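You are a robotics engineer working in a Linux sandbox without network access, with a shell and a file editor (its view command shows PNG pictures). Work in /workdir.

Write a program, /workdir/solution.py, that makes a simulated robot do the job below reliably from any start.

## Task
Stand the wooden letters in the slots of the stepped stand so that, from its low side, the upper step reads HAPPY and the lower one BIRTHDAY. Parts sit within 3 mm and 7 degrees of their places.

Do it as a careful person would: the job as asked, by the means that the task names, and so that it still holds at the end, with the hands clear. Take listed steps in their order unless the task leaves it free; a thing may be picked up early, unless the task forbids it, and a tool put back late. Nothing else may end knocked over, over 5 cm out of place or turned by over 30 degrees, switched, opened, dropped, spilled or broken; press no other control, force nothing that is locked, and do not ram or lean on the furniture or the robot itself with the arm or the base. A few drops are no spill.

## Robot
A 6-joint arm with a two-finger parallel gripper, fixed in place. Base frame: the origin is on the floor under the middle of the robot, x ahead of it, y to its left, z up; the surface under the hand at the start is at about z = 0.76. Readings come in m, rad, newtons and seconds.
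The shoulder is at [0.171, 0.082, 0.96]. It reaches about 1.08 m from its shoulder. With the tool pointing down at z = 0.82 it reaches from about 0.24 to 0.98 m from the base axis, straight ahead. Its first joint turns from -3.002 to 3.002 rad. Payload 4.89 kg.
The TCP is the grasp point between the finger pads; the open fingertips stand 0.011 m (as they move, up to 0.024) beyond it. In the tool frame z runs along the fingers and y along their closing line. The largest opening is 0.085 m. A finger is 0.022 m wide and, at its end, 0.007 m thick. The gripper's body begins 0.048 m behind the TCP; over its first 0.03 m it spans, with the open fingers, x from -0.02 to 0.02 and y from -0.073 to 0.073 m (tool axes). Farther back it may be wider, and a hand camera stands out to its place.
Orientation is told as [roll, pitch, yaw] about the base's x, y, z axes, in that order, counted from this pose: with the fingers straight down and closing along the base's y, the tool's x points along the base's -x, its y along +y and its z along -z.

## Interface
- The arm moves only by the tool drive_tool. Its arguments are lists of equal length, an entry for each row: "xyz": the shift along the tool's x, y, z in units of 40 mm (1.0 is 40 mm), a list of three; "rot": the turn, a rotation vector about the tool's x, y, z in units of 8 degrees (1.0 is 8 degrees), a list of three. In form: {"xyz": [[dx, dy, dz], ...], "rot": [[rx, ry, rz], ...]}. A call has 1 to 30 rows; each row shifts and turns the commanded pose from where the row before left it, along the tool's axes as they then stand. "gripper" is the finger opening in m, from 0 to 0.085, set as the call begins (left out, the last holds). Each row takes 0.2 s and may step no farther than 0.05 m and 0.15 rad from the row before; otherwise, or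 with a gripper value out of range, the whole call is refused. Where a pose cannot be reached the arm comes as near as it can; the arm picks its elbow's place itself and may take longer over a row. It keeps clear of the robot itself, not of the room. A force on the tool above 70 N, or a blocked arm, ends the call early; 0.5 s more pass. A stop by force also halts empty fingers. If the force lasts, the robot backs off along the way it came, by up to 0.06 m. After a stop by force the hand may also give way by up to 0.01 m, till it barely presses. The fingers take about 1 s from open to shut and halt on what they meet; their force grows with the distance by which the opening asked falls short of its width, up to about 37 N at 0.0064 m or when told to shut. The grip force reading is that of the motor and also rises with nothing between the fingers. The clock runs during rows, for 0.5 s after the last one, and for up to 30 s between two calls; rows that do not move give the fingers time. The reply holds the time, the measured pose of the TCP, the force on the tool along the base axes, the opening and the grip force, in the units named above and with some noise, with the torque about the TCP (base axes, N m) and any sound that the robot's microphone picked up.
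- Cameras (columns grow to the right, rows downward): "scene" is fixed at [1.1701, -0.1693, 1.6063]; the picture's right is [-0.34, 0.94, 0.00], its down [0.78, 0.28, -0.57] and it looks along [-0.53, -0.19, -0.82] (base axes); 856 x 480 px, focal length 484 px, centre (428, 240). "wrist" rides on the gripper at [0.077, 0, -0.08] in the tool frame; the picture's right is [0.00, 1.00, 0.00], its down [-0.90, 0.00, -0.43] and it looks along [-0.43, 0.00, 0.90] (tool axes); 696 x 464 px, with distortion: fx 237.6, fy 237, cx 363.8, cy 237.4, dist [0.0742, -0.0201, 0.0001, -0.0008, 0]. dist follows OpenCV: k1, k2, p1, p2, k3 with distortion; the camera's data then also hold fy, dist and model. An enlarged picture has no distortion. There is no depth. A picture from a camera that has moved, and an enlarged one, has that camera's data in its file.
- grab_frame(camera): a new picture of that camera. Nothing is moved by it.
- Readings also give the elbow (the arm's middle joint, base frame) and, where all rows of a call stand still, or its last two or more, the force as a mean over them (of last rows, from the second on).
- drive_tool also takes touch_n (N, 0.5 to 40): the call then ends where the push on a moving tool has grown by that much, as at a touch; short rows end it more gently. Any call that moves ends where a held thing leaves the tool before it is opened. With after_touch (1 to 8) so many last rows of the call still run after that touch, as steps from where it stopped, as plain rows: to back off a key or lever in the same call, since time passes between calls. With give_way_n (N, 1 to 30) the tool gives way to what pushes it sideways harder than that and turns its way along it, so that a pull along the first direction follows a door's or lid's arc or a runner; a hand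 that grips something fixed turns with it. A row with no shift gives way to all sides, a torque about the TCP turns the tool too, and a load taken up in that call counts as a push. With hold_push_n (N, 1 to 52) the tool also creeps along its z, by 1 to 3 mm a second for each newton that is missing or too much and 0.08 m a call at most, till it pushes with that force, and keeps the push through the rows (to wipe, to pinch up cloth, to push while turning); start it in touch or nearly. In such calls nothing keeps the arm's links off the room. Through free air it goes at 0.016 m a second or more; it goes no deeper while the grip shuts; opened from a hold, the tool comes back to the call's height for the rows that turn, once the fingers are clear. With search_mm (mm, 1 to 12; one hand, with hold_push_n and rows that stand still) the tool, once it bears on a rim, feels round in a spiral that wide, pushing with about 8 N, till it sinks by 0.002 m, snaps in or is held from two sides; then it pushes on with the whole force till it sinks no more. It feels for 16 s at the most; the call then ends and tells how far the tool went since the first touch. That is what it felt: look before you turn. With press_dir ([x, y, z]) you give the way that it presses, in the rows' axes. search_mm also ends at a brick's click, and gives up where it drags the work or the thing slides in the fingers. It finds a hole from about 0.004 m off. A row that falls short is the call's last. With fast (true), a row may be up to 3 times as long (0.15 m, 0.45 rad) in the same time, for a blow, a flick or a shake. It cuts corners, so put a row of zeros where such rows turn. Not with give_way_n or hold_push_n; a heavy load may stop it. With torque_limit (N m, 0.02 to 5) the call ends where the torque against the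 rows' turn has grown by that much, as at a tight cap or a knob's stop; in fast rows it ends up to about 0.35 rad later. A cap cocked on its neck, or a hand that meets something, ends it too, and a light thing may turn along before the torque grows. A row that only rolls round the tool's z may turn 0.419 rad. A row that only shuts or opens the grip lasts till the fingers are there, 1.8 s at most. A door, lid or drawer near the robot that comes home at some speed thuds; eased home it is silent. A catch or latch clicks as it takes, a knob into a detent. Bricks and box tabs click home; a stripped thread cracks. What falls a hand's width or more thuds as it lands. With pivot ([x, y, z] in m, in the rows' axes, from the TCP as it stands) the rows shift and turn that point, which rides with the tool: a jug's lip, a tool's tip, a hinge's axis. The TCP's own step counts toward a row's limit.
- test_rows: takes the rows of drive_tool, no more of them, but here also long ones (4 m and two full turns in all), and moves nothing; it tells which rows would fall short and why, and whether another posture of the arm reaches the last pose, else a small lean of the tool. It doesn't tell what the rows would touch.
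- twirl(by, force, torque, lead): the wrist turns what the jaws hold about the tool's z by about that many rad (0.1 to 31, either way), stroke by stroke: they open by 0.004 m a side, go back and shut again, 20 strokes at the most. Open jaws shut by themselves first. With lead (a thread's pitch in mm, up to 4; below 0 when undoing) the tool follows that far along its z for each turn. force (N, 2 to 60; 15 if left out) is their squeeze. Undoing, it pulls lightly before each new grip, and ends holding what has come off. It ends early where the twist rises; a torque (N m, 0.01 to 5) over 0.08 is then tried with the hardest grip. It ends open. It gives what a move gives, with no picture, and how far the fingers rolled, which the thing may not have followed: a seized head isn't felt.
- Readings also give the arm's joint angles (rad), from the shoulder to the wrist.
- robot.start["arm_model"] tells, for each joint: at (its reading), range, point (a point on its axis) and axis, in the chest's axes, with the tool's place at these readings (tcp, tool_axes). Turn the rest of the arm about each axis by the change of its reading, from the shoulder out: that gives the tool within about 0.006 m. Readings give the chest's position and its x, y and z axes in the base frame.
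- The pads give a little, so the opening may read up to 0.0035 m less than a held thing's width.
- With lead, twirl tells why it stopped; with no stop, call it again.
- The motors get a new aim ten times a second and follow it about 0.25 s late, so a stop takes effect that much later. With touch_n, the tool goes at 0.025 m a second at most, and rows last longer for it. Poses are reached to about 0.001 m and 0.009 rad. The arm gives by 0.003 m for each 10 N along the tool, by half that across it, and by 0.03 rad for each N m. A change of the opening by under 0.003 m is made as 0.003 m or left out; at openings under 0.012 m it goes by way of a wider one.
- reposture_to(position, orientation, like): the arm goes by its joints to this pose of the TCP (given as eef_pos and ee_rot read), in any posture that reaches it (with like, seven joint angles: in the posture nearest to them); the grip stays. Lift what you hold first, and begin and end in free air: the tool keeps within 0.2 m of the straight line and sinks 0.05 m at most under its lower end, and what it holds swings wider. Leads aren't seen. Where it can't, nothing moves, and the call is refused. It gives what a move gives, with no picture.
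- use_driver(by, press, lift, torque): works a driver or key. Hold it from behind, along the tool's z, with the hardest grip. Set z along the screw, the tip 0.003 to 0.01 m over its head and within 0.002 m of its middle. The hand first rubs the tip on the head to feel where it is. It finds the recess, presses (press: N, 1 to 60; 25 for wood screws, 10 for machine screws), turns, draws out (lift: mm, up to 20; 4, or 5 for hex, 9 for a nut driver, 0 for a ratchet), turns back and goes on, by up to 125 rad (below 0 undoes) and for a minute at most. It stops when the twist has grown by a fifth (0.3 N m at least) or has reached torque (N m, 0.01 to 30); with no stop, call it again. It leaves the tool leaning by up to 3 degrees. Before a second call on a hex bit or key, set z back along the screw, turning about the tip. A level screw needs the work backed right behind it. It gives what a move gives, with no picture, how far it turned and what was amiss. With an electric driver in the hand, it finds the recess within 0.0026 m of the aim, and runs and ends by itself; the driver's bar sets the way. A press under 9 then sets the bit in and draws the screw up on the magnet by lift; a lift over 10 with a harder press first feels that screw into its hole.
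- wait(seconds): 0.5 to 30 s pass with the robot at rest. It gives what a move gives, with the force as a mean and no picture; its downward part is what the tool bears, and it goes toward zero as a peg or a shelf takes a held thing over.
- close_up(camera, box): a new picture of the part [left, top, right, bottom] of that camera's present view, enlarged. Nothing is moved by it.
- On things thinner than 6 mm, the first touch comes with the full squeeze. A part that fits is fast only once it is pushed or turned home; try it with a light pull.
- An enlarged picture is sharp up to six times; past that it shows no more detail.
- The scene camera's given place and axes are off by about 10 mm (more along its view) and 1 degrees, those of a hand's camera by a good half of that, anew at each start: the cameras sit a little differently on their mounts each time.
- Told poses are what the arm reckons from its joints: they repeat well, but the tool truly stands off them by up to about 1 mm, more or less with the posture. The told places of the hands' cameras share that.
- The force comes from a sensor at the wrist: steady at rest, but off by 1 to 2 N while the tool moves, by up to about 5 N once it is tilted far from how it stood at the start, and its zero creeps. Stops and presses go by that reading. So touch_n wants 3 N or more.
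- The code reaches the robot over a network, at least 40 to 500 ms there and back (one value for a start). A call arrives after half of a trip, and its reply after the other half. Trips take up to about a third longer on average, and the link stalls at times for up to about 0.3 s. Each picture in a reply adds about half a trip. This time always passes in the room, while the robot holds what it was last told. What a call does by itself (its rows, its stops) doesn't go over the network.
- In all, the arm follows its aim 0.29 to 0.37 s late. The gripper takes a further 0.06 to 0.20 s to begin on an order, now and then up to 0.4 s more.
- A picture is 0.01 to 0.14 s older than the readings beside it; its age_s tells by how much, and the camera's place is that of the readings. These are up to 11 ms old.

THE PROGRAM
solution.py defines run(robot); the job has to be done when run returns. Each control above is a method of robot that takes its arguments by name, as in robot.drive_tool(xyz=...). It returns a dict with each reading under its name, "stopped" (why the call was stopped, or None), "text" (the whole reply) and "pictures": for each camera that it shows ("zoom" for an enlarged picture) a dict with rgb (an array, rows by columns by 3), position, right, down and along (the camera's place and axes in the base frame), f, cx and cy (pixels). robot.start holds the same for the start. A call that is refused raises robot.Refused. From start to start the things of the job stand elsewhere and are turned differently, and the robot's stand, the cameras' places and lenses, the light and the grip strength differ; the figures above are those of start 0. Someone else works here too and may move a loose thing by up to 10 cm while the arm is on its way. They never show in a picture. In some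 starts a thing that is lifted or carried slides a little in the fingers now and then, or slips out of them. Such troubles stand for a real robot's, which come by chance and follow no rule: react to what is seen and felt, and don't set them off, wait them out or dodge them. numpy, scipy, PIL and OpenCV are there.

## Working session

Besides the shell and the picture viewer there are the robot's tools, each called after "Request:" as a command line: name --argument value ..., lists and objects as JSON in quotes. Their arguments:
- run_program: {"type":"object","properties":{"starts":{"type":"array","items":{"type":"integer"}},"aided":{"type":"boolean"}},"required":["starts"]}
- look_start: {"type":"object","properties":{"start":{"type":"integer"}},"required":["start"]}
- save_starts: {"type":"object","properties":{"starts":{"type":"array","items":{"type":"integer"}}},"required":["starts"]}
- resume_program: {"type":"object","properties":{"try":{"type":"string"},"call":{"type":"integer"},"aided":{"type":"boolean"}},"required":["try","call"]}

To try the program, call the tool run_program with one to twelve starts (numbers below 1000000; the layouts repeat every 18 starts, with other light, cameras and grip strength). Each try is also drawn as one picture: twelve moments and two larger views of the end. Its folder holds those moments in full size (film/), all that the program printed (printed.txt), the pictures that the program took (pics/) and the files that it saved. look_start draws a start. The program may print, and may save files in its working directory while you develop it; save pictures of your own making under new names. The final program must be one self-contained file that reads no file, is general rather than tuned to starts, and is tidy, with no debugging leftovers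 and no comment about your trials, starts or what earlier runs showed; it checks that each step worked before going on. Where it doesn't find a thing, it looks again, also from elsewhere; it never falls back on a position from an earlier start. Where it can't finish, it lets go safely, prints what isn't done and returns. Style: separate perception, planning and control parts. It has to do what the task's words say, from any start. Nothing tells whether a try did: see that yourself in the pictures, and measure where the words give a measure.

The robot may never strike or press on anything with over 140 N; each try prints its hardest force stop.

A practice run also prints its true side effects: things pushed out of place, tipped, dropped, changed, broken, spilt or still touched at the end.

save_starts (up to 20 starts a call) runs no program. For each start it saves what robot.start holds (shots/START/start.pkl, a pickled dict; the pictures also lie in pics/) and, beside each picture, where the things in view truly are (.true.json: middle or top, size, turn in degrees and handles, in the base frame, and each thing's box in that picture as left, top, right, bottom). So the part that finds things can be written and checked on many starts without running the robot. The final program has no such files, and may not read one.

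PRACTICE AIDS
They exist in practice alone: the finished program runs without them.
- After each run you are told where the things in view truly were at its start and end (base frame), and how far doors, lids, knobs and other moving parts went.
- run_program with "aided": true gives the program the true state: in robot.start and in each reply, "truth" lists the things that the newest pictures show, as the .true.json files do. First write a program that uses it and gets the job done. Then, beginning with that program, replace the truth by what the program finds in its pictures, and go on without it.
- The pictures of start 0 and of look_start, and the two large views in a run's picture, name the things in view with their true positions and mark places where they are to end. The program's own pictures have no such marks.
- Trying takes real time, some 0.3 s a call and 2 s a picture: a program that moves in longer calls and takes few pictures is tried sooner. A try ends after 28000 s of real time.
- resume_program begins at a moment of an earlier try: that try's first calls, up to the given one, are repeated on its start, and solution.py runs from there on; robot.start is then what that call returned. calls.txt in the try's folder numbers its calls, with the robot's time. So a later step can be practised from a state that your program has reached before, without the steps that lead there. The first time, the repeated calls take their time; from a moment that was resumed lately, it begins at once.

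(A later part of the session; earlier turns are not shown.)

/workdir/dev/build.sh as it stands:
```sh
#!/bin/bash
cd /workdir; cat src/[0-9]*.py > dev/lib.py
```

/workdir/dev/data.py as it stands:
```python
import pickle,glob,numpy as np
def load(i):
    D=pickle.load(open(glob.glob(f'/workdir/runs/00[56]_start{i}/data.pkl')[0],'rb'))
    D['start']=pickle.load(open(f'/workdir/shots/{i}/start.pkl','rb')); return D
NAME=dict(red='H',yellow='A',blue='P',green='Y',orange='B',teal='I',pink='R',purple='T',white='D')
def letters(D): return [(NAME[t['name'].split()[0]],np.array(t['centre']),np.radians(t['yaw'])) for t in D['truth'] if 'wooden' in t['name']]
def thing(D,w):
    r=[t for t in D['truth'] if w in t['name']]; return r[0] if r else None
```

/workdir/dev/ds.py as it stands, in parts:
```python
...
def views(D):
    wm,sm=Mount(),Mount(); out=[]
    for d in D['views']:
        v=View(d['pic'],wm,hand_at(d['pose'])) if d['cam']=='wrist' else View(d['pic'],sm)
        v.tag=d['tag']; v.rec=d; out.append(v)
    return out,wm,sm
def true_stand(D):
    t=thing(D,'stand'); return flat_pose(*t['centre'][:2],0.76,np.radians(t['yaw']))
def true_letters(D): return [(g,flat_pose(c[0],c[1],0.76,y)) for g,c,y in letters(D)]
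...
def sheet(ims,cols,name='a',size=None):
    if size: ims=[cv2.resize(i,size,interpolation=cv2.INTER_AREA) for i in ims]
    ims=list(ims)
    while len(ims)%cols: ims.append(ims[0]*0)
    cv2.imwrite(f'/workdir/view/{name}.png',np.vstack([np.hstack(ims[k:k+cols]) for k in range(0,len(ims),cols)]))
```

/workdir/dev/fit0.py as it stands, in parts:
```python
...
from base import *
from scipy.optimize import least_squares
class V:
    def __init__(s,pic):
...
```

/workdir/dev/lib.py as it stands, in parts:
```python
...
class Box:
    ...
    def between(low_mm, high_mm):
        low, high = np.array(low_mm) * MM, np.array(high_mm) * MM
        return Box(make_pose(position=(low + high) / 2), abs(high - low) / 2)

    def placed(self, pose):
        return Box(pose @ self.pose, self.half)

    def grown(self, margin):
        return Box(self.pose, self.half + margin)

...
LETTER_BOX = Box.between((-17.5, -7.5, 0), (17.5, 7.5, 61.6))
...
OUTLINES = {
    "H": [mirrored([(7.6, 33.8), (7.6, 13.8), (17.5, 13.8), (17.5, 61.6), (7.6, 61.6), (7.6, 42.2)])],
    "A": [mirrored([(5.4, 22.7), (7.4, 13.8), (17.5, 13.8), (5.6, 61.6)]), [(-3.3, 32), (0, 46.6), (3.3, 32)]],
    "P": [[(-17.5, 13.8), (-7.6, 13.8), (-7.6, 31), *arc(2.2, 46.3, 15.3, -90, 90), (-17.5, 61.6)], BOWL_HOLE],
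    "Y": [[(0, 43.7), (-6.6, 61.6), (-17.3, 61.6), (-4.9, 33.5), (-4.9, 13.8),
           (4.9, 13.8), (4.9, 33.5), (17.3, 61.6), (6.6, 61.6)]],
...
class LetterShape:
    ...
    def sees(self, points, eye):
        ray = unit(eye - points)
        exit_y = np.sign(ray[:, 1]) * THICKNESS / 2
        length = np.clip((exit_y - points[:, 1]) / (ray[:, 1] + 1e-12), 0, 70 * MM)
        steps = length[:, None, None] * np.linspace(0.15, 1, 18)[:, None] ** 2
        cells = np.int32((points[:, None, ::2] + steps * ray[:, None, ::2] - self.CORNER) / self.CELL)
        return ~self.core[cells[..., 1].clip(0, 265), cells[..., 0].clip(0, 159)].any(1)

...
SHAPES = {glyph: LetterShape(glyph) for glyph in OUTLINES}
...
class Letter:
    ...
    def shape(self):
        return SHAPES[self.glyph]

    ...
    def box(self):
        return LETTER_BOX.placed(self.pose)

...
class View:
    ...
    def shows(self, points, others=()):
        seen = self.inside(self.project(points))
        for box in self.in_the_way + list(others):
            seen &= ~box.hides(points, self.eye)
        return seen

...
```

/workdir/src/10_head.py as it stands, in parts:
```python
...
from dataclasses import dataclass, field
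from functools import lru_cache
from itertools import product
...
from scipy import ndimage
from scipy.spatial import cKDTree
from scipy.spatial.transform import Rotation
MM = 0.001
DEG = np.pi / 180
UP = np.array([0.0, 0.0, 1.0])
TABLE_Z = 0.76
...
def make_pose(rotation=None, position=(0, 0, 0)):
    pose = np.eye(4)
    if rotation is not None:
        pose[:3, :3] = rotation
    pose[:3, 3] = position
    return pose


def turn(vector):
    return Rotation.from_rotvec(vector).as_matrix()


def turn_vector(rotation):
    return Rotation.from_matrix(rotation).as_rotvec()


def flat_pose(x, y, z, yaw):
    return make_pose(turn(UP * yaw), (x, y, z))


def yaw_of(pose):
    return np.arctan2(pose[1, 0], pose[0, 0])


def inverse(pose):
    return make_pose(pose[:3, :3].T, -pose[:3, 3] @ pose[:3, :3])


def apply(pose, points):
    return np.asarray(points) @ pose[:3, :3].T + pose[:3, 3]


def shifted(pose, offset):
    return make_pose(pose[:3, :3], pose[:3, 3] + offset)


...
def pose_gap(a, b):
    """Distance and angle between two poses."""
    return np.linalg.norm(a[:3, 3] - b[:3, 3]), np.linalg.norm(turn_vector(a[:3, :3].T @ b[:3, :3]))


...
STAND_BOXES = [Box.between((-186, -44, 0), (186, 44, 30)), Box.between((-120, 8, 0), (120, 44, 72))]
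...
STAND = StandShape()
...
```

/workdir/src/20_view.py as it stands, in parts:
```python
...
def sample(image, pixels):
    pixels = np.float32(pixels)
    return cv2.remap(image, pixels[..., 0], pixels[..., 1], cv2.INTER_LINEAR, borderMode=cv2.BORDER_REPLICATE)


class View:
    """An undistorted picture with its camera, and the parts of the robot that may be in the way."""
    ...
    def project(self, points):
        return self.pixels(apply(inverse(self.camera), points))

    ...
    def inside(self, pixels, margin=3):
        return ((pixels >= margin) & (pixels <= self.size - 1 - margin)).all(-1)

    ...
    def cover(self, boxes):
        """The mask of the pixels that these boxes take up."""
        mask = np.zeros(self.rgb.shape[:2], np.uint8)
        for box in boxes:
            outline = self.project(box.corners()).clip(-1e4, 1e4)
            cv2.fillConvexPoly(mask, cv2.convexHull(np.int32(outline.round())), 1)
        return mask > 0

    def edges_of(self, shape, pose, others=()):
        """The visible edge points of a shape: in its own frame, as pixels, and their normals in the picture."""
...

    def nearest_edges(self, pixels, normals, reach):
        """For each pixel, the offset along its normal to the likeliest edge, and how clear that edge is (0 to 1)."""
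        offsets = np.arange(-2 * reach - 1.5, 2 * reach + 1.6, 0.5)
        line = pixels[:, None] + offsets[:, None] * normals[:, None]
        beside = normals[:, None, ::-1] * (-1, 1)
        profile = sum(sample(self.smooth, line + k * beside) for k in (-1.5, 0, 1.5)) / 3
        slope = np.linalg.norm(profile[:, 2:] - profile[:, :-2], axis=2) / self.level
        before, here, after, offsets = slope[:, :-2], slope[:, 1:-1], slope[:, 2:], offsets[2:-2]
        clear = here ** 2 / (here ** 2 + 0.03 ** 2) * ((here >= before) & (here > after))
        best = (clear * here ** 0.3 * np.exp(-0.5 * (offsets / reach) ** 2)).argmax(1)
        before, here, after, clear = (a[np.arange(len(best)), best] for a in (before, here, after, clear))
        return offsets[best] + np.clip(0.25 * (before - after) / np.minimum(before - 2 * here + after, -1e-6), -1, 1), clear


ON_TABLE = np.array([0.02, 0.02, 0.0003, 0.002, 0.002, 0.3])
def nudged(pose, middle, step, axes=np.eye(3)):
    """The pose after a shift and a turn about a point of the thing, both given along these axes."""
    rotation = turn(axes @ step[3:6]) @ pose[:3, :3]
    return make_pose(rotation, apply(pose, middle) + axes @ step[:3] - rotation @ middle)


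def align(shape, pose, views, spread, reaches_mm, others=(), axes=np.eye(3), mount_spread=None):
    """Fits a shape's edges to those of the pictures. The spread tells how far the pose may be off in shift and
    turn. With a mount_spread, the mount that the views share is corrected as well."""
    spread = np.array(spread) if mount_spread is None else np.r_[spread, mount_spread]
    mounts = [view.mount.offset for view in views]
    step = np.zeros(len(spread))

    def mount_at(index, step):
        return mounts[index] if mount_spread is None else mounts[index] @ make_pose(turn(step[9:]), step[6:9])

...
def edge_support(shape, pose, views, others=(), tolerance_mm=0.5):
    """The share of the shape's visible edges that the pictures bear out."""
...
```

Request:
run_program --starts '[18,20,21,26,29,34]' --aided true

```text
start 18: the program ran to its end; ended at 512 s after 224 calls; force stops 0; side effects: none; picture: runs/009_start18/film.png
truly, at the start (base frame, m): stepped letter stand middle [0.717, -0.424, 0.796], turned -134.0 degrees; red wooden letter middle [0.379, -0.603, 0.791], turned 168.0 degrees; yellow wooden letter middle [0.74, -0.227, 0.791], turned -51.0 degrees; blue wooden letter middle [0.464, -0.575, 0.791], turned 44.0 degrees; blue wooden letter middle [0.513, -0.407, 0.791], turned -26.0 degrees; green wooden letter middle [0.977, -0.204, 0.791], turned 40.0 degrees; orange wooden letter middle [0.504, -0.524, 0.791], turned -147.0 degrees; teal wooden letter middle [0.826, -0.208, 0.791], turned -152.0 degrees; pink wooden letter middle [0.686, -0.247, 0.791], turned 23.0 degrees; purple wooden letter middle [0.575, -0.44, 0.791], turned -74.0 degrees; red wooden letter middle [0.841, -0.134, 0.791], turned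 -114.0 degrees; white wooden letter middle [0.459, -0.639, 0.791], turned -93.0 degrees; yellow wooden letter middle [0.683, -0.334, 0.791], turned -70.0 degrees; green wooden letter middle [0.618, -0.289, 0.791], turned 128.0 degrees
truly, at the end (base frame, m): stepped letter stand middle [0.718, -0.424, 0.796], turned -134.0 degrees; red wooden letter middle [0.798, -0.378, 0.851], turned -134.0 degrees; yellow wooden letter middle [0.766, -0.41, 0.851], turned -134.0 degrees; blue wooden letter middle [0.736, -0.442, 0.851], turned -134.0 degrees; blue wooden letter middle [0.706, -0.474, 0.851], turned -134.0 degrees; green wooden letter middle [0.676, -0.505, 0.851], turned 46.0 degrees; orange wooden letter middle [0.807, -0.296, 0.808], turned -134.0 degrees; teal wooden letter middle [0.776, -0.328, 0.808], turned -134.0 degrees; pink wooden letter middle [0.746, -0.359, 0.808], turned -134.0 degrees; purple wooden letter middle [0.715, -0.391, 0.808], turned -133.0 degrees; red wooden letter middle [0.685, -0.423, 0.808], turned -134.0 degrees; white wooden letter middle [0.655, -0.455, 0.808], turned -133.0 degrees; yellow wooden letter middle [0.624, -0.487, 0.808], turned -134.0 degrees; green wooden letter middle [0.594, -0.518, 0.808], turned 46.0 degrees; glass cake dome middle [0.7, -0.742, 0.862], turned -45.0 degrees; side plate middle [0.919, -0.509, 0.789], turned -70.0 degrees

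start 20: the program crashed; ended at 654 s after 254 calls; force stops 1, the hardest at 70 N; side effects: sign y13 is still touched; picture: runs/009_start20/film.png
truly, at the start (base frame, m): stepped letter stand middle [0.778, -0.351, 0.796], turned -136.0 degrees; red wooden letter middle [0.645, -0.352, 0.791], turned 118.0 degrees; yellow wooden letter middle [1.057, 0.002, 0.791], turned 40.0 degrees; blue wooden letter middle [0.322, -0.554, 0.791], turned 119.0 degrees; blue wooden letter middle [0.386, -0.629, 0.791], turned 67.0 degrees; green wooden letter middle [0.823, -0.134, 0.791], turned -79.0 degrees; orange wooden letter middle [0.458, -0.506, 0.791], turned -53.0 degrees; teal wooden letter middle [0.734, -0.26, 0.791], turned -100.0 degrees; pink wooden letter middle [0.766, -0.215, 0.791], turned 111.0 degrees; purple wooden letter middle [0.518, -0.473, 0.791], turned -114.0 degrees; red wooden letter middle [0.818, -0.063, 0.791], turned 32.0 degrees; white wooden letter middle [0.428, -0.582, 0.791], turned 69.0 degrees; yellow wooden letter middle [0.652, -0.195, 0.791], turned 129.0 degrees; green wooden letter middle [1.001, -0.251, 0.791], turned 97.0 degrees
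truly, at the end (base frame, m): stepped letter stand middle [0.774, -0.352, 0.796], turned -135.0 degrees; red wooden letter middle [0.855, -0.309, 0.851], turned 45.0 degrees; yellow wooden letter middle [0.824, -0.34, 0.851], turned 45.0 degrees; orange wooden letter middle [0.867, -0.227, 0.808], turned -135.0 degrees; teal wooden letter middle [0.836, -0.258, 0.808], turned -136.0 degrees; pink wooden letter middle [0.805, -0.288, 0.808], turned -135.0 degrees; purple wooden letter middle [0.773, -0.32, 0.808], turned -135.0 degrees; green wooden letter middle [0.91, -0.101, 0.856], turned 90.0 degrees; side plate middle [0.954, -0.474, 0.789], turned -70.0 degrees; side plate middle [0.955, -0.474, 0.782], turned -43.0 degrees; side plate middle [0.955, -0.474, 0.776], turned -24.0 degrees; side plate middle [0.955, -0.474, 0.77], turned -68.0 degrees
Traceback (most recent call last):
  File "solution.py", line 921, in run
    target=(m.slot.seat(w.stand)@inverse(m.slot.seat(w.stand))@m.target); b=target@inverse(grip)
            ^^^^^^^^^^^
AttributeError: 'NoneType' object has no attribute 'seat'

start 21: the program ran to its end; ended at 476 s after 234 calls; force stops 0; side effects: none; picture: runs/009_start21/film.png
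truly, at the start (base frame, m): stepped letter stand middle [0.728, -0.317, 0.796], turned -133.0 degrees; red wooden letter middle [0.585, -0.336, 0.791], turned -171.0 degrees; yellow wooden letter middle [0.969, 0.038, 0.791], turned 54.0 degrees; blue wooden letter middle [0.458, -0.489, 0.791], turned 75.0 degrees; blue wooden letter middle [0.634, -0.259, 0.791], turned -92.0 degrees; green wooden letter middle [1.117, -0.062, 0.791], turned -171.0 degrees; orange wooden letter middle [0.495, -0.575, 0.791], turned -55.0 degrees; teal wooden letter middle [0.73, -0.152, 0.791], turned 43.0 degrees; pink wooden letter middle [0.505, -0.28, 0.791], turned 35.0 degrees; purple wooden letter middle [0.545, -0.371, 0.791], turned 85.0 degrees; red wooden letter middle [0.893, 0.028, 0.791], turned 9.0 degrees; white wooden letter middle [0.278, -0.531, 0.791], turned -64.0 degrees; yellow wooden letter middle [1.033, -0.181, 0.791], turned -43.0 degrees; green wooden letter middle [0.623, -0.167, 0.791], turned -125.0 degrees
truly, at the end (base frame, m): stepped letter stand middle [0.726, -0.315, 0.796], turned -134.0 degrees; red wooden letter middle [0.806, -0.27, 0.851], turned -134.0 degrees; yellow wooden letter middle [0.633, -0.378, 0.808], turned 46.0 degrees; blue wooden letter middle [0.745, -0.334, 0.851], turned -134.0 degrees; blue wooden letter middle [0.714, -0.365, 0.851], turned -134.0 degrees; green wooden letter middle [0.683, -0.397, 0.851], turned 46.0 degrees; orange wooden letter middle [0.816, -0.188, 0.808], turned -134.0 degrees; teal wooden letter middle [0.785, -0.22, 0.808], turned 46.0 degrees; pink wooden letter middle [0.755, -0.251, 0.808], turned -134.0 degrees; purple wooden letter middle [0.725, -0.283, 0.808], turned 47.0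 degrees; red wooden letter middle [0.694, -0.315, 0.808], turned 46.0 degrees; white wooden letter middle [0.663, -0.346, 0.808], turned -134.0 degrees; yellow wooden letter middle [0.775, -0.302, 0.851], turned -134.0 degrees; green wooden letter middle [0.602, -0.41, 0.808], turned -134.0 degrees; glass cake dome middle [0.736, -0.636, 0.862], turned -45.0 degrees; side plate middle [0.954, -0.403, 0.789], turned -70.0 degrees

start 26: the program crashed; ended at 448 s after 214 calls; force stops 0; side effects: sign y5 is still touched; picture: runs/009_start26/film.png
truly, at the start (base frame, m): stepped letter stand middle [0.697, -0.354, 0.796], turned -137.0 degrees; red wooden letter middle [0.519, -0.405, 0.791], turned -33.0 degrees; yellow wooden letter middle [0.595, -0.227, 0.791], turned 96.0 degrees; blue wooden letter middle [0.451, -0.399, 0.791], turned 76.0 degrees; blue wooden letter middle [0.591, -0.308, 0.791], turned -85.0 degrees; green wooden letter middle [1.086, -0.107, 0.791], turned -110.0 degrees; orange wooden letter middle [0.356, -0.42, 0.791], turned -132.0 degrees; teal wooden letter middle [0.83, -0.152, 0.791], turned -140.0 degrees; pink wooden letter middle [0.679, -0.211, 0.791], turned -10.0 degrees; purple wooden letter middle [0.558, -0.539, 0.791], turned -68.0 degrees; red wooden letter middle [0.677, -0.144, 0.791], turned -44.0 degrees; white wooden letter middle [0.457, -0.518, 0.791], turned 151.0 degrees; yellow wooden letter middle [0.964, -0.146, 0.791], turned -22.0 degrees; green wooden letter middle [0.736, -0.166, 0.791], turned -31.0 degrees; blue washing bowl middle [0.29, -0.756, 0.801], turned -45.0 degrees
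truly, at the end (base frame, m): stepped letter stand middle [0.697, -0.355, 0.796], turned -137.0 degrees; yellow wooden letter middle [0.6, -0.413, 0.808], turned 44.0 degrees; blue wooden letter middle [0.715, -0.374, 0.851], turned -137.0 degrees; blue wooden letter middle [0.683, -0.404, 0.851], turned -137.0 degrees; green wooden letter middle [0.908, -0.124, 0.854], turned -120.0 degrees; orange wooden letter middle [0.793, -0.232, 0.808], turned -137.0 degrees; teal wooden letter middle [0.761, -0.263, 0.808], turned -137.0 degrees; red wooden letter middle [0.779, -0.313, 0.851], turned -137.0 degrees; white wooden letter middle [0.632, -0.383, 0.808], turned -137.0 degrees; yellow wooden letter middle [0.747, -0.344, 0.851], turned 43.0 degrees; green wooden letter middle [0.568, -0.442, 0.808], turned -137.0 degrees; side plate middle [0.919, -0.438, 0.789], turned -70.0 degrees; side plate middle [0.92, -0.438, 0.782], turned -43.0 degrees; side plate middle [0.919, -0.438, 0.776], turned -24.0 degrees; side plate middle [0.919, -0.438, 0.77], turned -68.0 degrees
Traceback (most recent call last):
  File "solution.py", line 921, in run
    target=(m.slot.seat(w.stand)@inverse(m.slot.seat(w.stand))@m.target); b=target@inverse(grip)
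            ^^^^^^^^^^^
AttributeError: 'NoneType' object has no attribute 'seat'

start 29: the program crashed; ended at 473 s after 218 calls; force stops 0; side effects: sign y5 is still touched; picture: runs/009_start29/film.png
truly, at the start (base frame, m): stepped letter stand middle [0.706, -0.217, 0.796], turned -133.0 degrees; red wooden letter middle [0.643, -0.12, 0.791], turned -31.0 degrees; yellow wooden letter middle [0.74, 0.018, 0.791], turned 89.0 degrees; blue wooden letter middle [0.436, -0.245, 0.791], turned -122.0 degrees; blue wooden letter middle [0.501, -0.353, 0.791], turned 8.0 degrees; green wooden letter middle [1.041, -0.056, 0.791], turned -107.0 degrees; orange wooden letter middle [0.411, -0.363, 0.791], turned -79.0 degrees; teal wooden letter middle [0.89, -0.005, 0.791], turned -42.0 degrees; pink wooden letter middle [0.626, -0.175, 0.791], turned 111.0 degrees; purple wooden letter middle [0.561, -0.401, 0.791], turned 16.0 degrees; red wooden letter middle [0.977, -0.011, 0.791], turned -140.0 degrees; white wooden letter middle [0.464, -0.418, 0.791], turned 2.0 degrees; yellow wooden letter middle [0.885, 0.082, 0.791], turned -115.0 degrees; green wooden letter middle [0.543, -0.106, 0.791], turned 12.0 degrees
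truly, at the end (base frame, m): stepped letter stand middle [0.703, -0.214, 0.796], turned -134.0 degrees; red wooden letter middle [0.784, -0.169, 0.851], turned 46.0 degrees; yellow wooden letter middle [0.61, -0.277, 0.808], turned 47.0 degrees; blue wooden letter middle [0.691, -0.264, 0.851], turned -134.0 degrees; blue wooden letter middle [0.722, -0.232, 0.851], turned -133.0 degrees; green wooden letter middle [0.91, -0.001, 0.856], turned -90.0 degrees; orange wooden letter middle [0.793, -0.087, 0.808], turned -134.0 degrees; teal wooden letter middle [0.762, -0.119, 0.808], turned -134.0 degrees; pink wooden letter middle [0.732, -0.15, 0.808], turned -134.0 degrees; purple wooden letter middle [0.701, -0.181, 0.808], turned 46.0 degrees; red wooden letter middle [0.67, -0.213, 0.808], turned -134.0 degrees; white wooden letter middle [0.64, -0.246, 0.808], turned -134.0 degrees; yellow wooden letter middle [0.753, -0.2, 0.851], turned -133.0 degrees; green wooden letter middle [0.579, -0.309, 0.808], turned 46.0 degrees; side plate middle [0.919, -0.297, 0.789], turned -70.0 degrees; side plate middle [0.92, -0.297, 0.782], turned -43.0 degrees
Traceback (most recent call last):
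  File "solution.py", line 921, in run
    target=(m.slot.seat(w.stand)@inverse(m.slot.seat(w.stand))@m.target); b=target@inverse(grip)
            ^^^^^^^^^^^
AttributeError: 'NoneType' object has no attribute 'seat'

start 34: the program crashed; ended at 532 s after 220 calls; force stops 0; side effects: sign a12 is still touched; picture: runs/009_start34/film.png
truly, at the start (base frame, m): stepped letter stand middle [0.85, -0.285, 0.796], turned 46.0 degrees; red wooden letter middle [0.623, -0.462, 0.791], turned -66.0 degrees; yellow wooden letter middle [0.736, -0.163, 0.791], turned 62.0 degrees; blue wooden letter middle [0.419, -0.512, 0.791], turned -85.0 degrees; blue wooden letter middle [0.649, -0.332, 0.791], turned 179.0 degrees; green wooden letter middle [0.776, -0.244, 0.791], turned 81.0 degrees; orange wooden letter middle [0.604, -0.531, 0.791], turned 62.0 degrees; teal wooden letter middle [0.939, -0.056, 0.791], turned -103.0 degrees; pink wooden letter middle [0.704, -0.216, 0.791], turned 93.0 degrees; purple wooden letter middle [0.599, -0.373, 0.791], turned 145.0 degrees; red wooden letter middle [0.84, 0.01, 0.791], turned 53.0 degrees; white wooden letter middle [0.689, -0.281, 0.791], turned 2.0 degrees; yellow wooden letter middle [1.055, -0.055, 0.791], turned 65.0 degrees; green wooden letter middle [0.814, -0.159, 0.791], turned 114.0 degrees
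truly, at the end (base frame, m): stepped letter stand middle [0.848, -0.287, 0.796], turned 46.0 degrees; red wooden letter middle [0.768, -0.331, 0.851], turned -134.0 degrees; yellow wooden letter middle [0.942, -0.224, 0.808], turned 46.0 degrees; blue wooden letter middle [0.861, -0.237, 0.851], turned 46.0 degrees; blue wooden letter middle [0.83, -0.268, 0.851], turned 46.0 degrees; green wooden letter middle [0.891, -0.205, 0.851], turned -135.0 degrees; orange wooden letter middle [0.758, -0.414, 0.808], turned 46.0 degrees; teal wooden letter middle [0.789, -0.382, 0.808], turned -134.0 degrees; pink wooden letter middle [0.819, -0.35, 0.808], turned 46.0 degrees; purple wooden letter middle [0.85, -0.319, 0.808], turned -134.0 degrees; red wooden letter middle [0.88, -0.287, 0.808], turned 46.0 degrees; white wooden letter middle [0.911, -0.256, 0.808], turned 46.0 degrees; yellow wooden letter middle [0.911, -0.025, 0.854], turned 59.0 degrees; green wooden letter middle [0.973, -0.192, 0.808], turned -135.0 degrees; side plate middle [1.025, -0.403, 0.789], turned -70.0 degrees; side plate middle [1.026, -0.403, 0.782], turned -43.0 degrees
Traceback (most recent call last):
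  File "solution.py", line 921, in run
    target=(m.slot.seat(w.stand)@inverse(m.slot.seat(w.stand))@m.target); b=target@inverse(grip)
            ^^^^^^^^^^^
AttributeError: 'NoneType' object has no attribute 'seat'
```

```bash
cd /workdir; for d in runs/009*; do echo == $d; cut -c1-230 $d/log.txt; done
```

```text
== runs/009_start18
512 open slots 0
== runs/009_start20
30 0 Y the arm was stopped: stopped in row 4: the force on the tool passed its limit at 70 N (the readings are from after the stop); the commanded pose is now the measured one [ 0.651 -0.44   0.861] 0.0157 []
34 0 setback MOVED Y [  1.   1. -64.] dyaw 0 tilt 0 [0.65, -0.44, 0.808] 
77 1 after Y MOVED Y [-2.  3.  0.] dyaw -1 tilt 0 [0.65, -0.44, 0.808] slot
386 8 carried HELD I [-1.2 -0.3  3.6] tilt 0 0.0147 [0.836, -0.258, 0.869]
== runs/009_start21
475 open slots 0
== runs/009_start26
== runs/009_start29
25 0 carried HELD Y [-0.  -0.3  5.2] tilt 0 0.0149 [0.583, -0.313, 0.867]
473 12 carried HELD Y [-1.3 -0.6 -0.7] tilt 3 0.0347 [0.91, -0.001, 0.856]
== runs/009_start34
157 3 carried HELD R [0.4 0.9 5.7] tilt 0 0.0147 [0.818, -0.349, 0.868]
```

```bash
cd /workdir; sed -n 1,16p runs/009_start20/calls.txt; ls runs/009_start20/pics | head -12; cd dev; python3 -c "
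from ds import *
import glob
f=sorted(glob.glob('../runs/009_start20/pics/*.png'))[:8]; print(f)
sheet([cv2.imread(x) for x in f[2:8]],3,size=(580,384))"; cat ../runs/009_start20/pics/*.json | head -c 600
```

```text
1 4.8 s drive_tool
2 10.4 s drive_tool
3 10.9 s close_up
4 18.2 s drive_tool
5 19.9 s drive_tool
6 20.4 s close_up
7 22.9 s drive_tool
8 27.8 s drive_tool
9 28.3 s close_up
10 30.3 s drive_tool
11 32.2 s wait
12 34.1 s drive_tool
13 34.5 s close_up
14 36.1 s drive_tool
15 40.4 s drive_tool
16 42.7 s drive_tool
000_scene.json
000_scene.png
000_wrist.json
000_wrist.png
004_zoom.json
004_zoom.png
008_zoom.json
008_zoom.png
012_zoom.json
012_zoom.png
017_zoom.json
017_zoom.png
['../runs/009_start20/pics/000_scene.png', '../runs/009_start20/pics/000_wrist.png', '../runs/009_start20/pics/004_zoom.png', '../runs/009_start20/pics/008_zoom.png', '../runs/009_start20/pics/012_zoom.png', '../runs/009_start20/pics/017_zoom.png', '../runs/009_start20/pics/022_zoom.png', '../runs/009_start20/pics/026_zoom.png']
{"position": [0.738, 0.5044, 1.5975], "right": [-0.9929, 0.1186, 0.0], "down": [0.0809, 0.6779, -0.7307], "along": [-0.0866, -0.7255, -0.6827], "f": 613.2, "cx": 428.0, "cy": 240.0, "age_s": 0.035}{"position": [0.1853, -0.4574, 1.1947], "right": [0.0004, 1.0, -0.0004], "down": [0.9023, -0.0002, 0.4311], "along": [0.4311, -0.0006, -0.9023], "f": 237.6, "cx": 363.8, "cy": 237.4, "fy": 237.0, "dist": [0.0742, -0.0201, 0.0001, -0.0008, 0], "model": "radial", "age_s": 0.04}{"position": [0.8093, -0.0573, 0.9608], "right": [0.9813, 0.1923, -0.0032], "down": [0.175, -0.8862, 0.4288], "along": [0.0796,
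```

View /workdir/view/a.png

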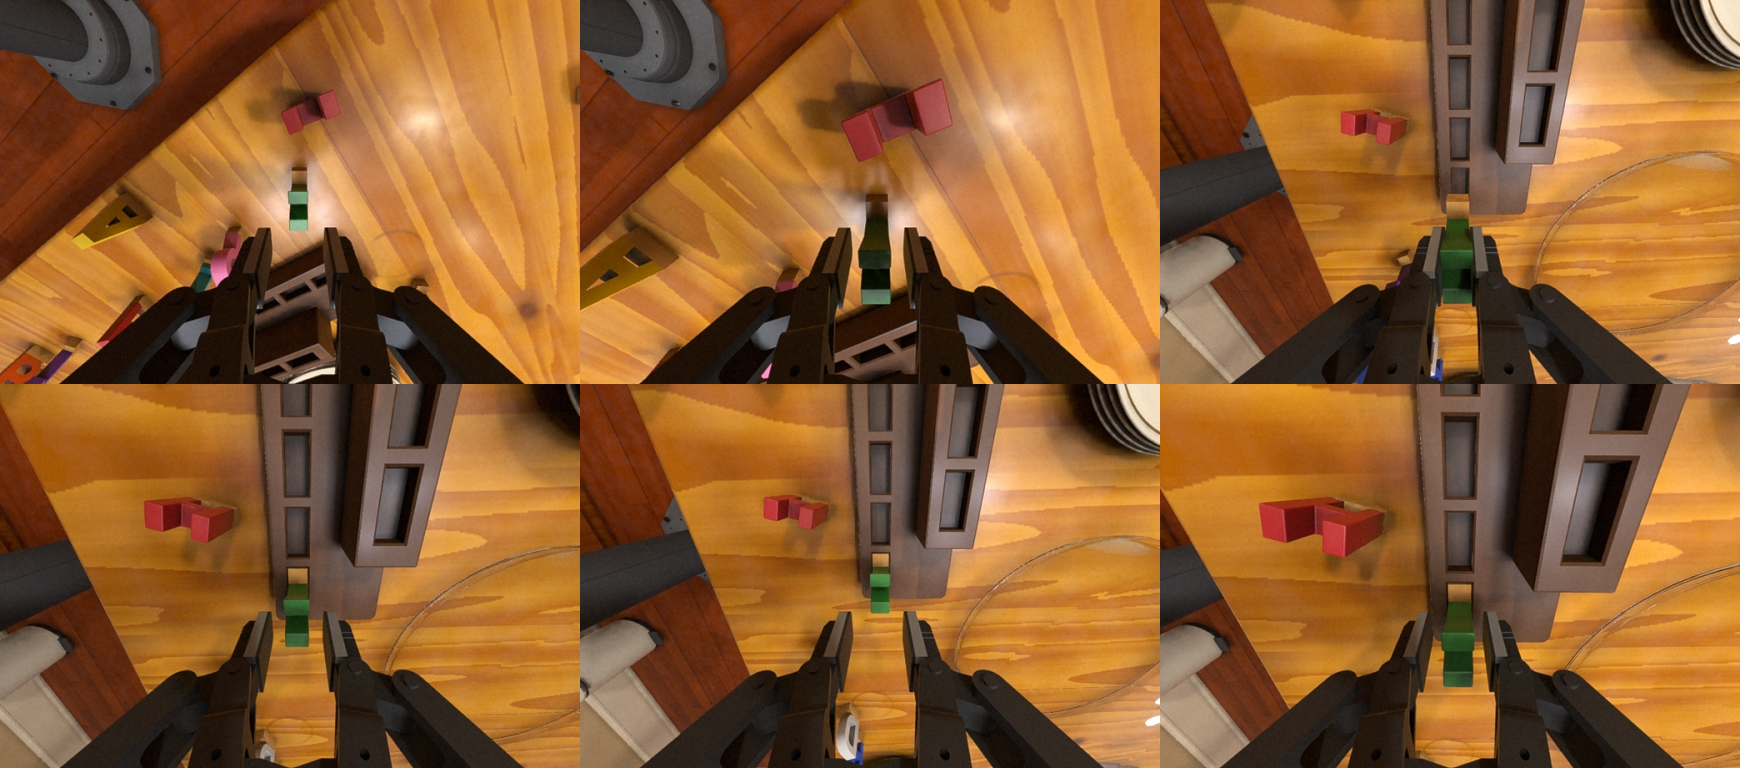

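```bash
cd /workdir && python3 - <<'E'
s=open('src/20_view.py').read()
s=s.replace('''    def nearest_edges(self''','''    @cached_property
    def edge_maps(self):
        """For each of eight directions, how much more of an edge lies at a pixel than round about it."""
        dx, dy = (cv2.Sobel(self.smooth, cv2.CV_32F, *order, scale=1 / 8) / self.level for order in ((1, 0), (0, 1)))
        xx, xy, yy = ((a * b).sum(2) for a, b in ((dx, dx), (dx, dy), (dy, dy)))
        strength, angle = xx + yy, np.arctan2(2 * xy, xx - yy)
        clear = strength / (strength + 0.025 ** 2)
        maps = []
        for direction in np.arange(8) * np.pi / 4:
            fitting = clear * np.clip(np.cos(angle - direction), 0, 1) ** 3
            near = cv2.GaussianBlur(cv2.dilate(np.float32(fitting), np.ones((2, 2))), (0, 0), 0.8)
            near = (near + near[np.r_[1:len(near), -1]][:, np.r_[1:near.shape[1], -1]]) / 2
            maps.append(np.int8(120 * (near - 0.7 * cv2.blur(near, (15, 15)))))
        return np.stack(maps)

    def edge_scores(self, pixels, normals):
        """Looks up the edge maps; what lies outside the picture scores nothing."""
        direction = np.int32(np.round(np.arctan2(normals[..., 1], normals[..., 0]) * 8 / np.pi)) % 8
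        cells = np.int32(np.clip(pixels + 0.5, 0, self.size - 1))
        return self.edge_maps[direction, cells[..., 1], cells[..., 0]] * self.inside(pixels) / 120

    def nearest_edges(self''')
s+='''

def grid(*ticks):
    return np.stack(np.meshgrid(*ticks, indexing="ij"), -1)


def shifts_within(reach, step, heights=(0.0,)):
    ticks = np.arange(-round(reach / step), round(reach / step) + 1) * step
    shifts = grid(ticks, ticks, heights).reshape(-1, 3)
    return shifts[np.linalg.norm(shifts[:, :2], axis=1) < reach + step / 2]


def shifted_pixels(view, points, shifts):
    """The pixels of the points under each shift, as an array of shifts by points."""
    back = inverse(view.camera)
    return view.pixels(np.float32(apply(back, points)) + np.float32(shifts @ back[:3, :3].T)[:, None])


def edge_fit(shape, pose, shifts, views, others=()):
    """How well the shape's edges meet those of the pictures under each shift."""
    total, count = np.zeros(len(shifts)), 0
    for view in views:
        points, _, normals = view.edges_of(shape, pose, others)
        total += view.edge_scores(shifted_pixels(view, apply(pose, points), shifts), normals).sum(1)
        count += len(points)
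    return total / max(count, 30)
'''
open('src/20_view.py','w').write(s)
s=open('src/10_head.py').read()
s=s.replace("from functools import lru_cache","from functools import cached_property, lru_cache").replace("from scipy.spatial import cKDTree","from scipy.optimize import least_squares\nfrom scipy.spatial import cKDTree")
open('src/10_head.py','w').write(s)
E
cat > src/25_stand.py <<'E'


def peaks(scores, spacing, count):
    """Indices of the highest local maxima."""
    found = np.argwhere((scores == ndimage.maximum_filter(scores, spacing)) & (scores > scores.min()))
    return found[np.argsort(-scores[tuple(found.T)])[:count]]


def dark_bars(view, count=3):
    """Poses at which the picture has a dark bar of the stand's size with brighter table on all four sides."""
    cell = 6 * MM
    ticks = np.arange(-1.3, 1.3, cell)
    plane = grid(ticks, ticks, [TABLE_Z + 0.04])[:, :, 0]
    pixels = view.project(plane)
    red = np.log(sample(view.smooth[..., 0], pixels) + 10)
    known = view.inside(pixels) & (sample(np.float32(view.cover(view.in_the_way)), pixels) == 0)
    known &= abs(np.linalg.norm(plane[..., :2], axis=2) - 0.75) < 0.55
    middle, found = (len(ticks) - 1) / 2, []
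    for yaw in np.arange(0, 180, 4):
        rotation = cv2.getRotationMatrix2D((middle, middle), -float(yaw), 1)
        value, weight = (cv2.warpAffine(np.float32(a), rotation, red.shape) for a in (red * known, known))

        def mean(length, width, along=0, across=0, unknown=np.nan):
            size = (round(width / cell), round(length / cell))
            share = cv2.blur(weight, size)
            means = np.where(share > 0.5, cv2.blur(value, size) / (share + 1e-6), unknown)
            return np.roll(means, (round(along / cell), round(across / cell)), (0, 1))

        inner = np.max([mean(0.11, 0.065, along, unknown=9) for along in (-0.115, 0, 0.115)], 0)
        sides = np.minimum(mean(0.3, 0.03, 0, 0.085, 0), mean(0.3, 0.03, 0, -0.085, 0))
        ends = np.minimum(mean(0.03, 0.07, 0.22, 0, 4.5), mean(0.03, 0.07, -0.22, 0, 4.5))
        contrast = np.minimum(sides - inner, 0.8) + np.minimum(ends - inner, 0.8) + 0.2 * (sides + ends - 2 * inner)
        for index in peaks(contrast, 21, count):
            spot = turn(UP * yaw * DEG) @ np.append((index - middle) * cell, 0) + ticks.mean()
            found.append((contrast[tuple(index)], flat_pose(*spot[:2], TABLE_Z, yaw * DEG)))
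    chosen = []
    for _, pose in sorted(found, key=lambda bar: -bar[0]):
        if all(pose_gap(pose, other)[0] > 0.06 for other in chosen):
            chosen.append(pose)
    return chosen[:count]


def search_stand(views, guess, reach, turns_deg, spread=ON_TABLE, others=()):
    """The stand's best pose near a guess, and how well the pictures bear it out."""
    shifts, tries = shifts_within(reach, 3 * MM), []
    for angle in turns_deg:
        pose = guess @ flat_pose(0, 0, 0, angle * DEG)
        fit = edge_fit(STAND, pose, shifts, views, others)
        tries.append((fit.max(), shifted(pose, shifts[fit.argmax()])))
    poses = [align(STAND, pose, views, spread, (3, 2, 1.5, 1, 0.7, 0.5), others)
             for _, pose in sorted(tries, key=lambda entry: -entry[0])[:3]]
    return max(((pose, edge_support(STAND, pose, views, others)) for pose in poses), key=lambda entry: entry[1])


UNCALIBRATED = np.array([0.02, 0.02, 0.01, 0.015, 0.015, 0.3])


def find_stand(view):
    """Looks for the stand anywhere in one picture."""
    turns = [side + angle for side in (0, 180) for angle in np.arange(-7.5, 8, 1.5)]
    return max((search_stand([view], bar, 0.033, turns, UNCALIBRATED) for bar in dark_bars(view)),
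               key=lambda entry: entry[1], default=(None, 0.0))


def calibrate(views, guess):
    """Finds how the hand's camera sits from views of the stand taken all round. Returns the stand's pose."""
    corners = np.vstack([box.corners() for box in STAND_BOXES])
    sightings = []
    for view in views:
        pose, support = search_stand([view], guess, 0.036, np.arange(-4.5, 5, 1.5), UNCALIBRATED)
        sightings.append(view.project(apply(pose, corners)) if support > 0.45 else None)
    spread = np.array([0.05, 0.05, 0.002, 0.001, 0.001, 0.1] + [0.006] * 3 + [0.01] * 3)

    def misses(step):
        views[0].mount.offset = make_pose(turn(step[9:]), step[6:9])
        points = apply(nudged(guess, STAND.middle, step), corners)
        return np.concatenate([step / spread] + [(view.project(points) - seen).ravel()
                                                 for view, seen in zip(views, sightings) if seen is not None])

    step = least_squares(misses, np.zeros(12), x_scale=spread, loss="soft_l1").x
    misses(step)
    return align(STAND, nudged(guess, STAND.middle, step), views, spread[:6], (2, 1.5, 1, 0.7, 0.5, 0.5),
                 mount_spread=spread[6:])
E
cat > dev/t_stand.py <<'E'
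from ds import *
cal={}
for i in map(int,sys.argv[2:]):
    D=load(i); V,wm,sm=views(D); T0=true_stand(D); t=time.time()
    sv=View(D['start']['pictures']['scene'],sm); out=[]
    for v in [sv]+[v for v in V if v.tag[0]=='wide'][1:4]:
        T,s=find_stand(v); d,a=pose_gap(T,T0); out.append(f'{d*1000:.0f}/{a/DEG:.0f}/{s:.2f}')
        if v is sv: g=flat_pose(*T[:2,3],TABLE_Z,yaw_of(T))
        if v is not sv and v.tag[1]==0: g=flat_pose(*T[:2,3],TABLE_Z,yaw_of(T))
    t1=time.time(); S=[v for v in V if v.tag[0]=='stand']; T=calibrate(S,g)
    print(i,*out,'|',np.round((T[:3,3]-T0[:3,3])*1000,1),round(np.degrees(yaw_of(T)-yaw_of(T0)),2),np.round(wm.offset[:3,3]*1000,1),np.round(turn_vector(wm.offset[:3,:3])*1000),[round(float(edge_support(STAND,T,[v])),2) for v in S],round(t1-t),round(time.time()-t1))
    cal[i]=(T,wm.offset)
pickle.dump(cal,open(f'/tmp/cal{sys.argv[1]}.pkl','wb'))
E
cd dev; ./build.sh; export OMP_NUM_THREADS=1; (python3 t_stand.py a 0 1 2 3 4 5 6 7 8 > /tmp/o1 &  python3 t_stand.py b 9 10 11 12 13 14 15 16 17 > /tmp/o2; wait; cat /tmp/o1 /tmp/o2)
```

```text
0 12/1/0.84 10/1/0.85 9/0/0.90 6/0/0.81 | [-0.5  0.3 -0.6] -0.18 [ 1.9 -0.6 -8.3] [-5.  4. -0.] [0.76, 0.78, 0.76, 0.75, 0.8, 0.79] 9 2
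1 13/1/0.78 3/1/0.88 5/1/0.90 5/1/0.86 | [-0.1  0.4 -0.2] -0.23 [-2.7 -0.7  0.3] [-9. -0. -1.] [0.8, 0.83, 0.81, 0.78, 0.82, 0.82] 9 2
2 14/1/0.95 11/1/0.90 13/1/0.94 19/4/0.38 | [-0.6  0.1 -1. ] -0.87 [-1.   3.2 -9.1] [-11.  -7.   8.] [0.82, 0.83, 0.8, 0.83, 0.81, 0.83] 7 2
3 10/0/0.81 17/1/0.87 15/1/0.93 15/1/0.87 | [-0.8  0.5 -1.5] -1.12 [ -3.   -6.  -13.6] [ 1. -2.  7.] [0.75, 0.77, 0.75, 0.76, 0.8, 0.81] 7 2
4 13/1/0.90 11/0/0.90 11/1/0.94 8/2/0.75 | [ 0.   0.4 -1.6] -0.83 [ 6.8  1.3 -8.7] [-9. -9. 14.] [0.8, 0.84, 0.82, 0.79, 0.78, 0.84] 8 2
5 29/2/0.78 13/0/0.91 10/1/0.94 23/6/0.39 | [-0.1  0.8 -2. ] -0.0 [-2.1 -5.4 -1.5] [10. -5. -8.] [0.79, 0.83, 0.83, 0.78, 0.83, 0.86] 6 2
6 39/0/0.75 8/1/0.87 6/1/0.91 6/2/0.41 | [-1.2  0.6 -1.3] -0.51 [ 5.6 -3.7  5.6] [-5. -6. -7.] [0.79, 0.82, 0.79, 0.81, 0.8, 0.82] 6 1
7 19/1/0.84 7/1/0.87 7/0/0.91 5/1/0.89 | [-0.1 -0.2 -0.8] -0.15 [-0.3  0.6 -4.1] [-11.   3.   4.] [0.81, 0.81, 0.8, 0.78, 0.81, 0.85] 6 2
8 23/1/0.83 8/0/0.89 9/1/0.93 11/161/0.30 | [ 0.   0.5 -0.2] 0.01 [ 2.8 -3.4 -9.5] [-6. -5. -2.] [0.8, 0.82, 0.82, 0.74, 0.82, 0.8] 7 2
9 11/0/0.91 21/1/0.75 20/0/0.92 21/1/0.71 | [ 0.7 -0.4 -0. ] 0.08 [ -3.1  -1.3 -18. ] [9. 1. 3.] [0.75, 0.82, 0.78, 0.76, 0.78, 0.81] 9 2
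10 15/1/0.87 11/0/0.89 9/1/0.94 7/1/0.88 | [ 0.4  0.1 -0.3] 0.28 [-3.3 -5.1  0.5] [  5.   7. -11.] [0.77, 0.79, 0.83, 0.78, 0.81, 0.82] 7 2
11 16/2/0.87 2/0/0.84 5/7/0.39 25/13/0.29 | [ 0.1 -0.  -0.8] 0.21 [ 1.  -1.6  3.7] [-2.  1. -0.] [0.81, 0.82, 0.83, 0.78, 0.81, 0.84] 7 2
12 27/1/0.79 9/1/0.86 10/1/0.92 10/9/0.30 | [ 0.2 -0.  -0.8] -0.33 [-7.1  1.9  6.6] [-4.  1. -3.] [0.78, 0.8, 0.8, 0.78, 0.81, 0.84] 7 2
13 13/1/0.91 11/1/0.84 11/1/0.91 12/1/0.80 | [ 0.7  0.1 -0.9] -0.5 [-1.1  5.8  2. ] [  2. -16.  -5.] [0.76, 0.78, 0.76, 0.74, 0.79, 0.79] 7 2
14 16/0/0.94 7/0/0.88 5/1/0.92 4/1/0.85 | [-0.6  0.3 -2. ] 0.09 [0.8 1.6 0.3] [-5. -3.  6.] [0.79, 0.81, 0.81, 0.77, 0.78, 0.82] 7 2
15 47/2/0.88 7/1/0.79 6/1/0.85 5/8/0.37 | [ 0.5  0.2 -1. ] 0.04 [-2.6 -1.   5.8] [  3.   0. -10.] [0.79, 0.74, 0.79, 0.74, 0.76, 0.77] 6 2
16 56/180/0.53 4/1/0.90 8/1/0.92 53/180/0.44 | [ 1.   0.9 -0.8] -0.06 [ 0.6 -2.2  7.3] [-8. 10. -6.] [0.82, 0.75, 0.8, 0.77, 0.81, 0.78] 7 2
17 14/1/0.81 4/7/0.31 10/1/0.90 26/13/0.28 | [ 0.   0.4 -2. ] 0.21 [-1.7 -2.6 -7.7] [-7. -4. -3.] [0.81, 0.86, 0.84, 0.84, 0.84, 0.85] 8 2
```

```bash
cd /workdir/dev && python3 -c "
import pickle
c=pickle.load(open('/tmp/cala.pkl','rb')); c.update(pickle.load(open('/tmp/calb.pkl','rb'))); pickle.dump(c,open('cal.pkl','wb'))"
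cat > ../src/30_colour.py <<'E'


TABLE_RGB = np.array([190.0, 125.0, 60.0])


def tone(rgb):
    """Hue and saturation as two numbers, and a little of the brightness as a third."""
    root = np.sqrt(np.asarray(rgb, np.float32) / np.float32(TABLE_RGB) + 0.03)
    red, green, blue = np.moveaxis(root / root.mean(-1, keepdims=True), -1, 0)
    return np.stack([1.3 * (red - green), 0.6 * (blue - green), 0.25 * np.log(root.mean(-1))], -1)


def table_colour(views, stand):
    """The colour that the table round the stand has in these pictures."""
    points = apply(stand, grid(np.arange(-0.3, 0.3, 0.008), np.arange(-0.14, 0.1, 0.008), [0]).reshape(-1, 3))
    boxes = [box.grown(0.015).placed(stand) for box in STAND_BOXES]
    colours = [sample(view.smooth, view.project(points)[None])[0][view.shows(points, boxes)] for view in views]
    return np.median(np.vstack(colours), 0)


def balanced(view, table):
    """The picture, with the light's colour and the exposure taken out by way of the table."""
    rgb = view.smooth * np.float32(TABLE_RGB / table)
    coarse = rgb[::4, ::4]
    wood = np.linalg.norm(tone(coarse)[..., :2], axis=2) < 0.07
    gain = TABLE_RGB.sum() / np.percentile(coarse[wood].sum(1), 55) if wood.mean() > 0.05 else 1.0
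    return rgb * np.float32(np.clip(gain, 0.6, 1.6))
E
./build.sh; cat > t_col.py <<'E'
from ds import *
cal=pickle.load(open('/workdir/dev/cal.pkl','rb')); rng=np.random.default_rng(0)
S={g:[] for g in list(OUTLINES)+['table','stand','other']}
for i in range(18):
    D=load(i); V,wm,sm=views(D); T,wm.offset=cal[i]; L=true_letters(D)
    W=[v for v in V if v.tag[0] in('tile','stand')]; ref=table_colour(W,T); print(ref.round(),end=' ')
    sb=[b.placed(T) for b in STAND_BOXES]
    for v in W:
        im=balanced(v,ref); lm=v.cover([LETTER_BOX.grown(0.002).placed(p) for g,p in L]); st=v.cover(sb)
        near=v.cover([LETTER_BOX.grown(np.array([0.02,0.02,0])).placed(p) for g,p in L]+[Box.between((-400,-130,0),(400,-40,0)).placed(T)])
        for k,m,n in (('table',near&~lm&~st&~v.cover(v.in_the_way),400),('stand',st&~lm,100)):
            px=im[m]
            if len(px)>2000: S[k].append(px[rng.integers(len(px),size=n)])
        for k,(g,p) in enumerate(L):
            sh=SHAPES[g]; P=sh.paint[sh.sees(sh.paint,apply(inverse(p),v.eye))]; P=apply(p,P)
            ok=v.shows(P,[LETTER_BOX.grown(0.002).placed(q) for j,(h,q) in enumerate(L) if j!=k]+sb)
            if ok.sum()>5: S[g].append(sample(im,v.project(P[ok])[None])[0])
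S={g:np.vstack(s) for g,s in S.items() if s}; pickle.dump(S,open('/workdir/dev/col.pkl','wb'))
col=dict(H=(0,0,255),A=(0,255,255),P=(255,60,0),Y=(0,200,0),B=(0,128,255),I=(200,200,0),R=(200,130,255),T=(200,0,140),D=(255,255,255),table=(60,100,130),stand=(90,90,90))
a=np.zeros((800,800,3),np.uint8); b=a.copy()
for g in ['table','stand']+list(OUTLINES):
    x,y,l=tone(S[g][rng.integers(len(S[g]),size=22000 if g=='table' else 2500)]).T
    a[np.clip(400-y*600,0,799).astype(int),np.clip(400+x*400,0,799).astype(int)]=col[g]
    b[np.clip(400-l*1200,0,799).astype(int),np.clip(400+x*400,0,799).astype(int)]=col[g]
sheet([a,b],2)
E
python3 t_col.py
```

```text
[167. 115.  58.] [188. 124.  64.] [188. 129.  64.] [173. 117.  57.] [188. 127.  63.] [191. 130.  67.] [195. 131.  64.] [202. 135.  61.] [184. 119.  61.] [179. 115.  59.] [186. 133.  71.] [191. 121.  54.] [182. 120.  60.] [182. 121.  58.] [184. 106.  47.] [191. 129.  65.] [187. 127.  61.] [195. 132.  65.] 
```

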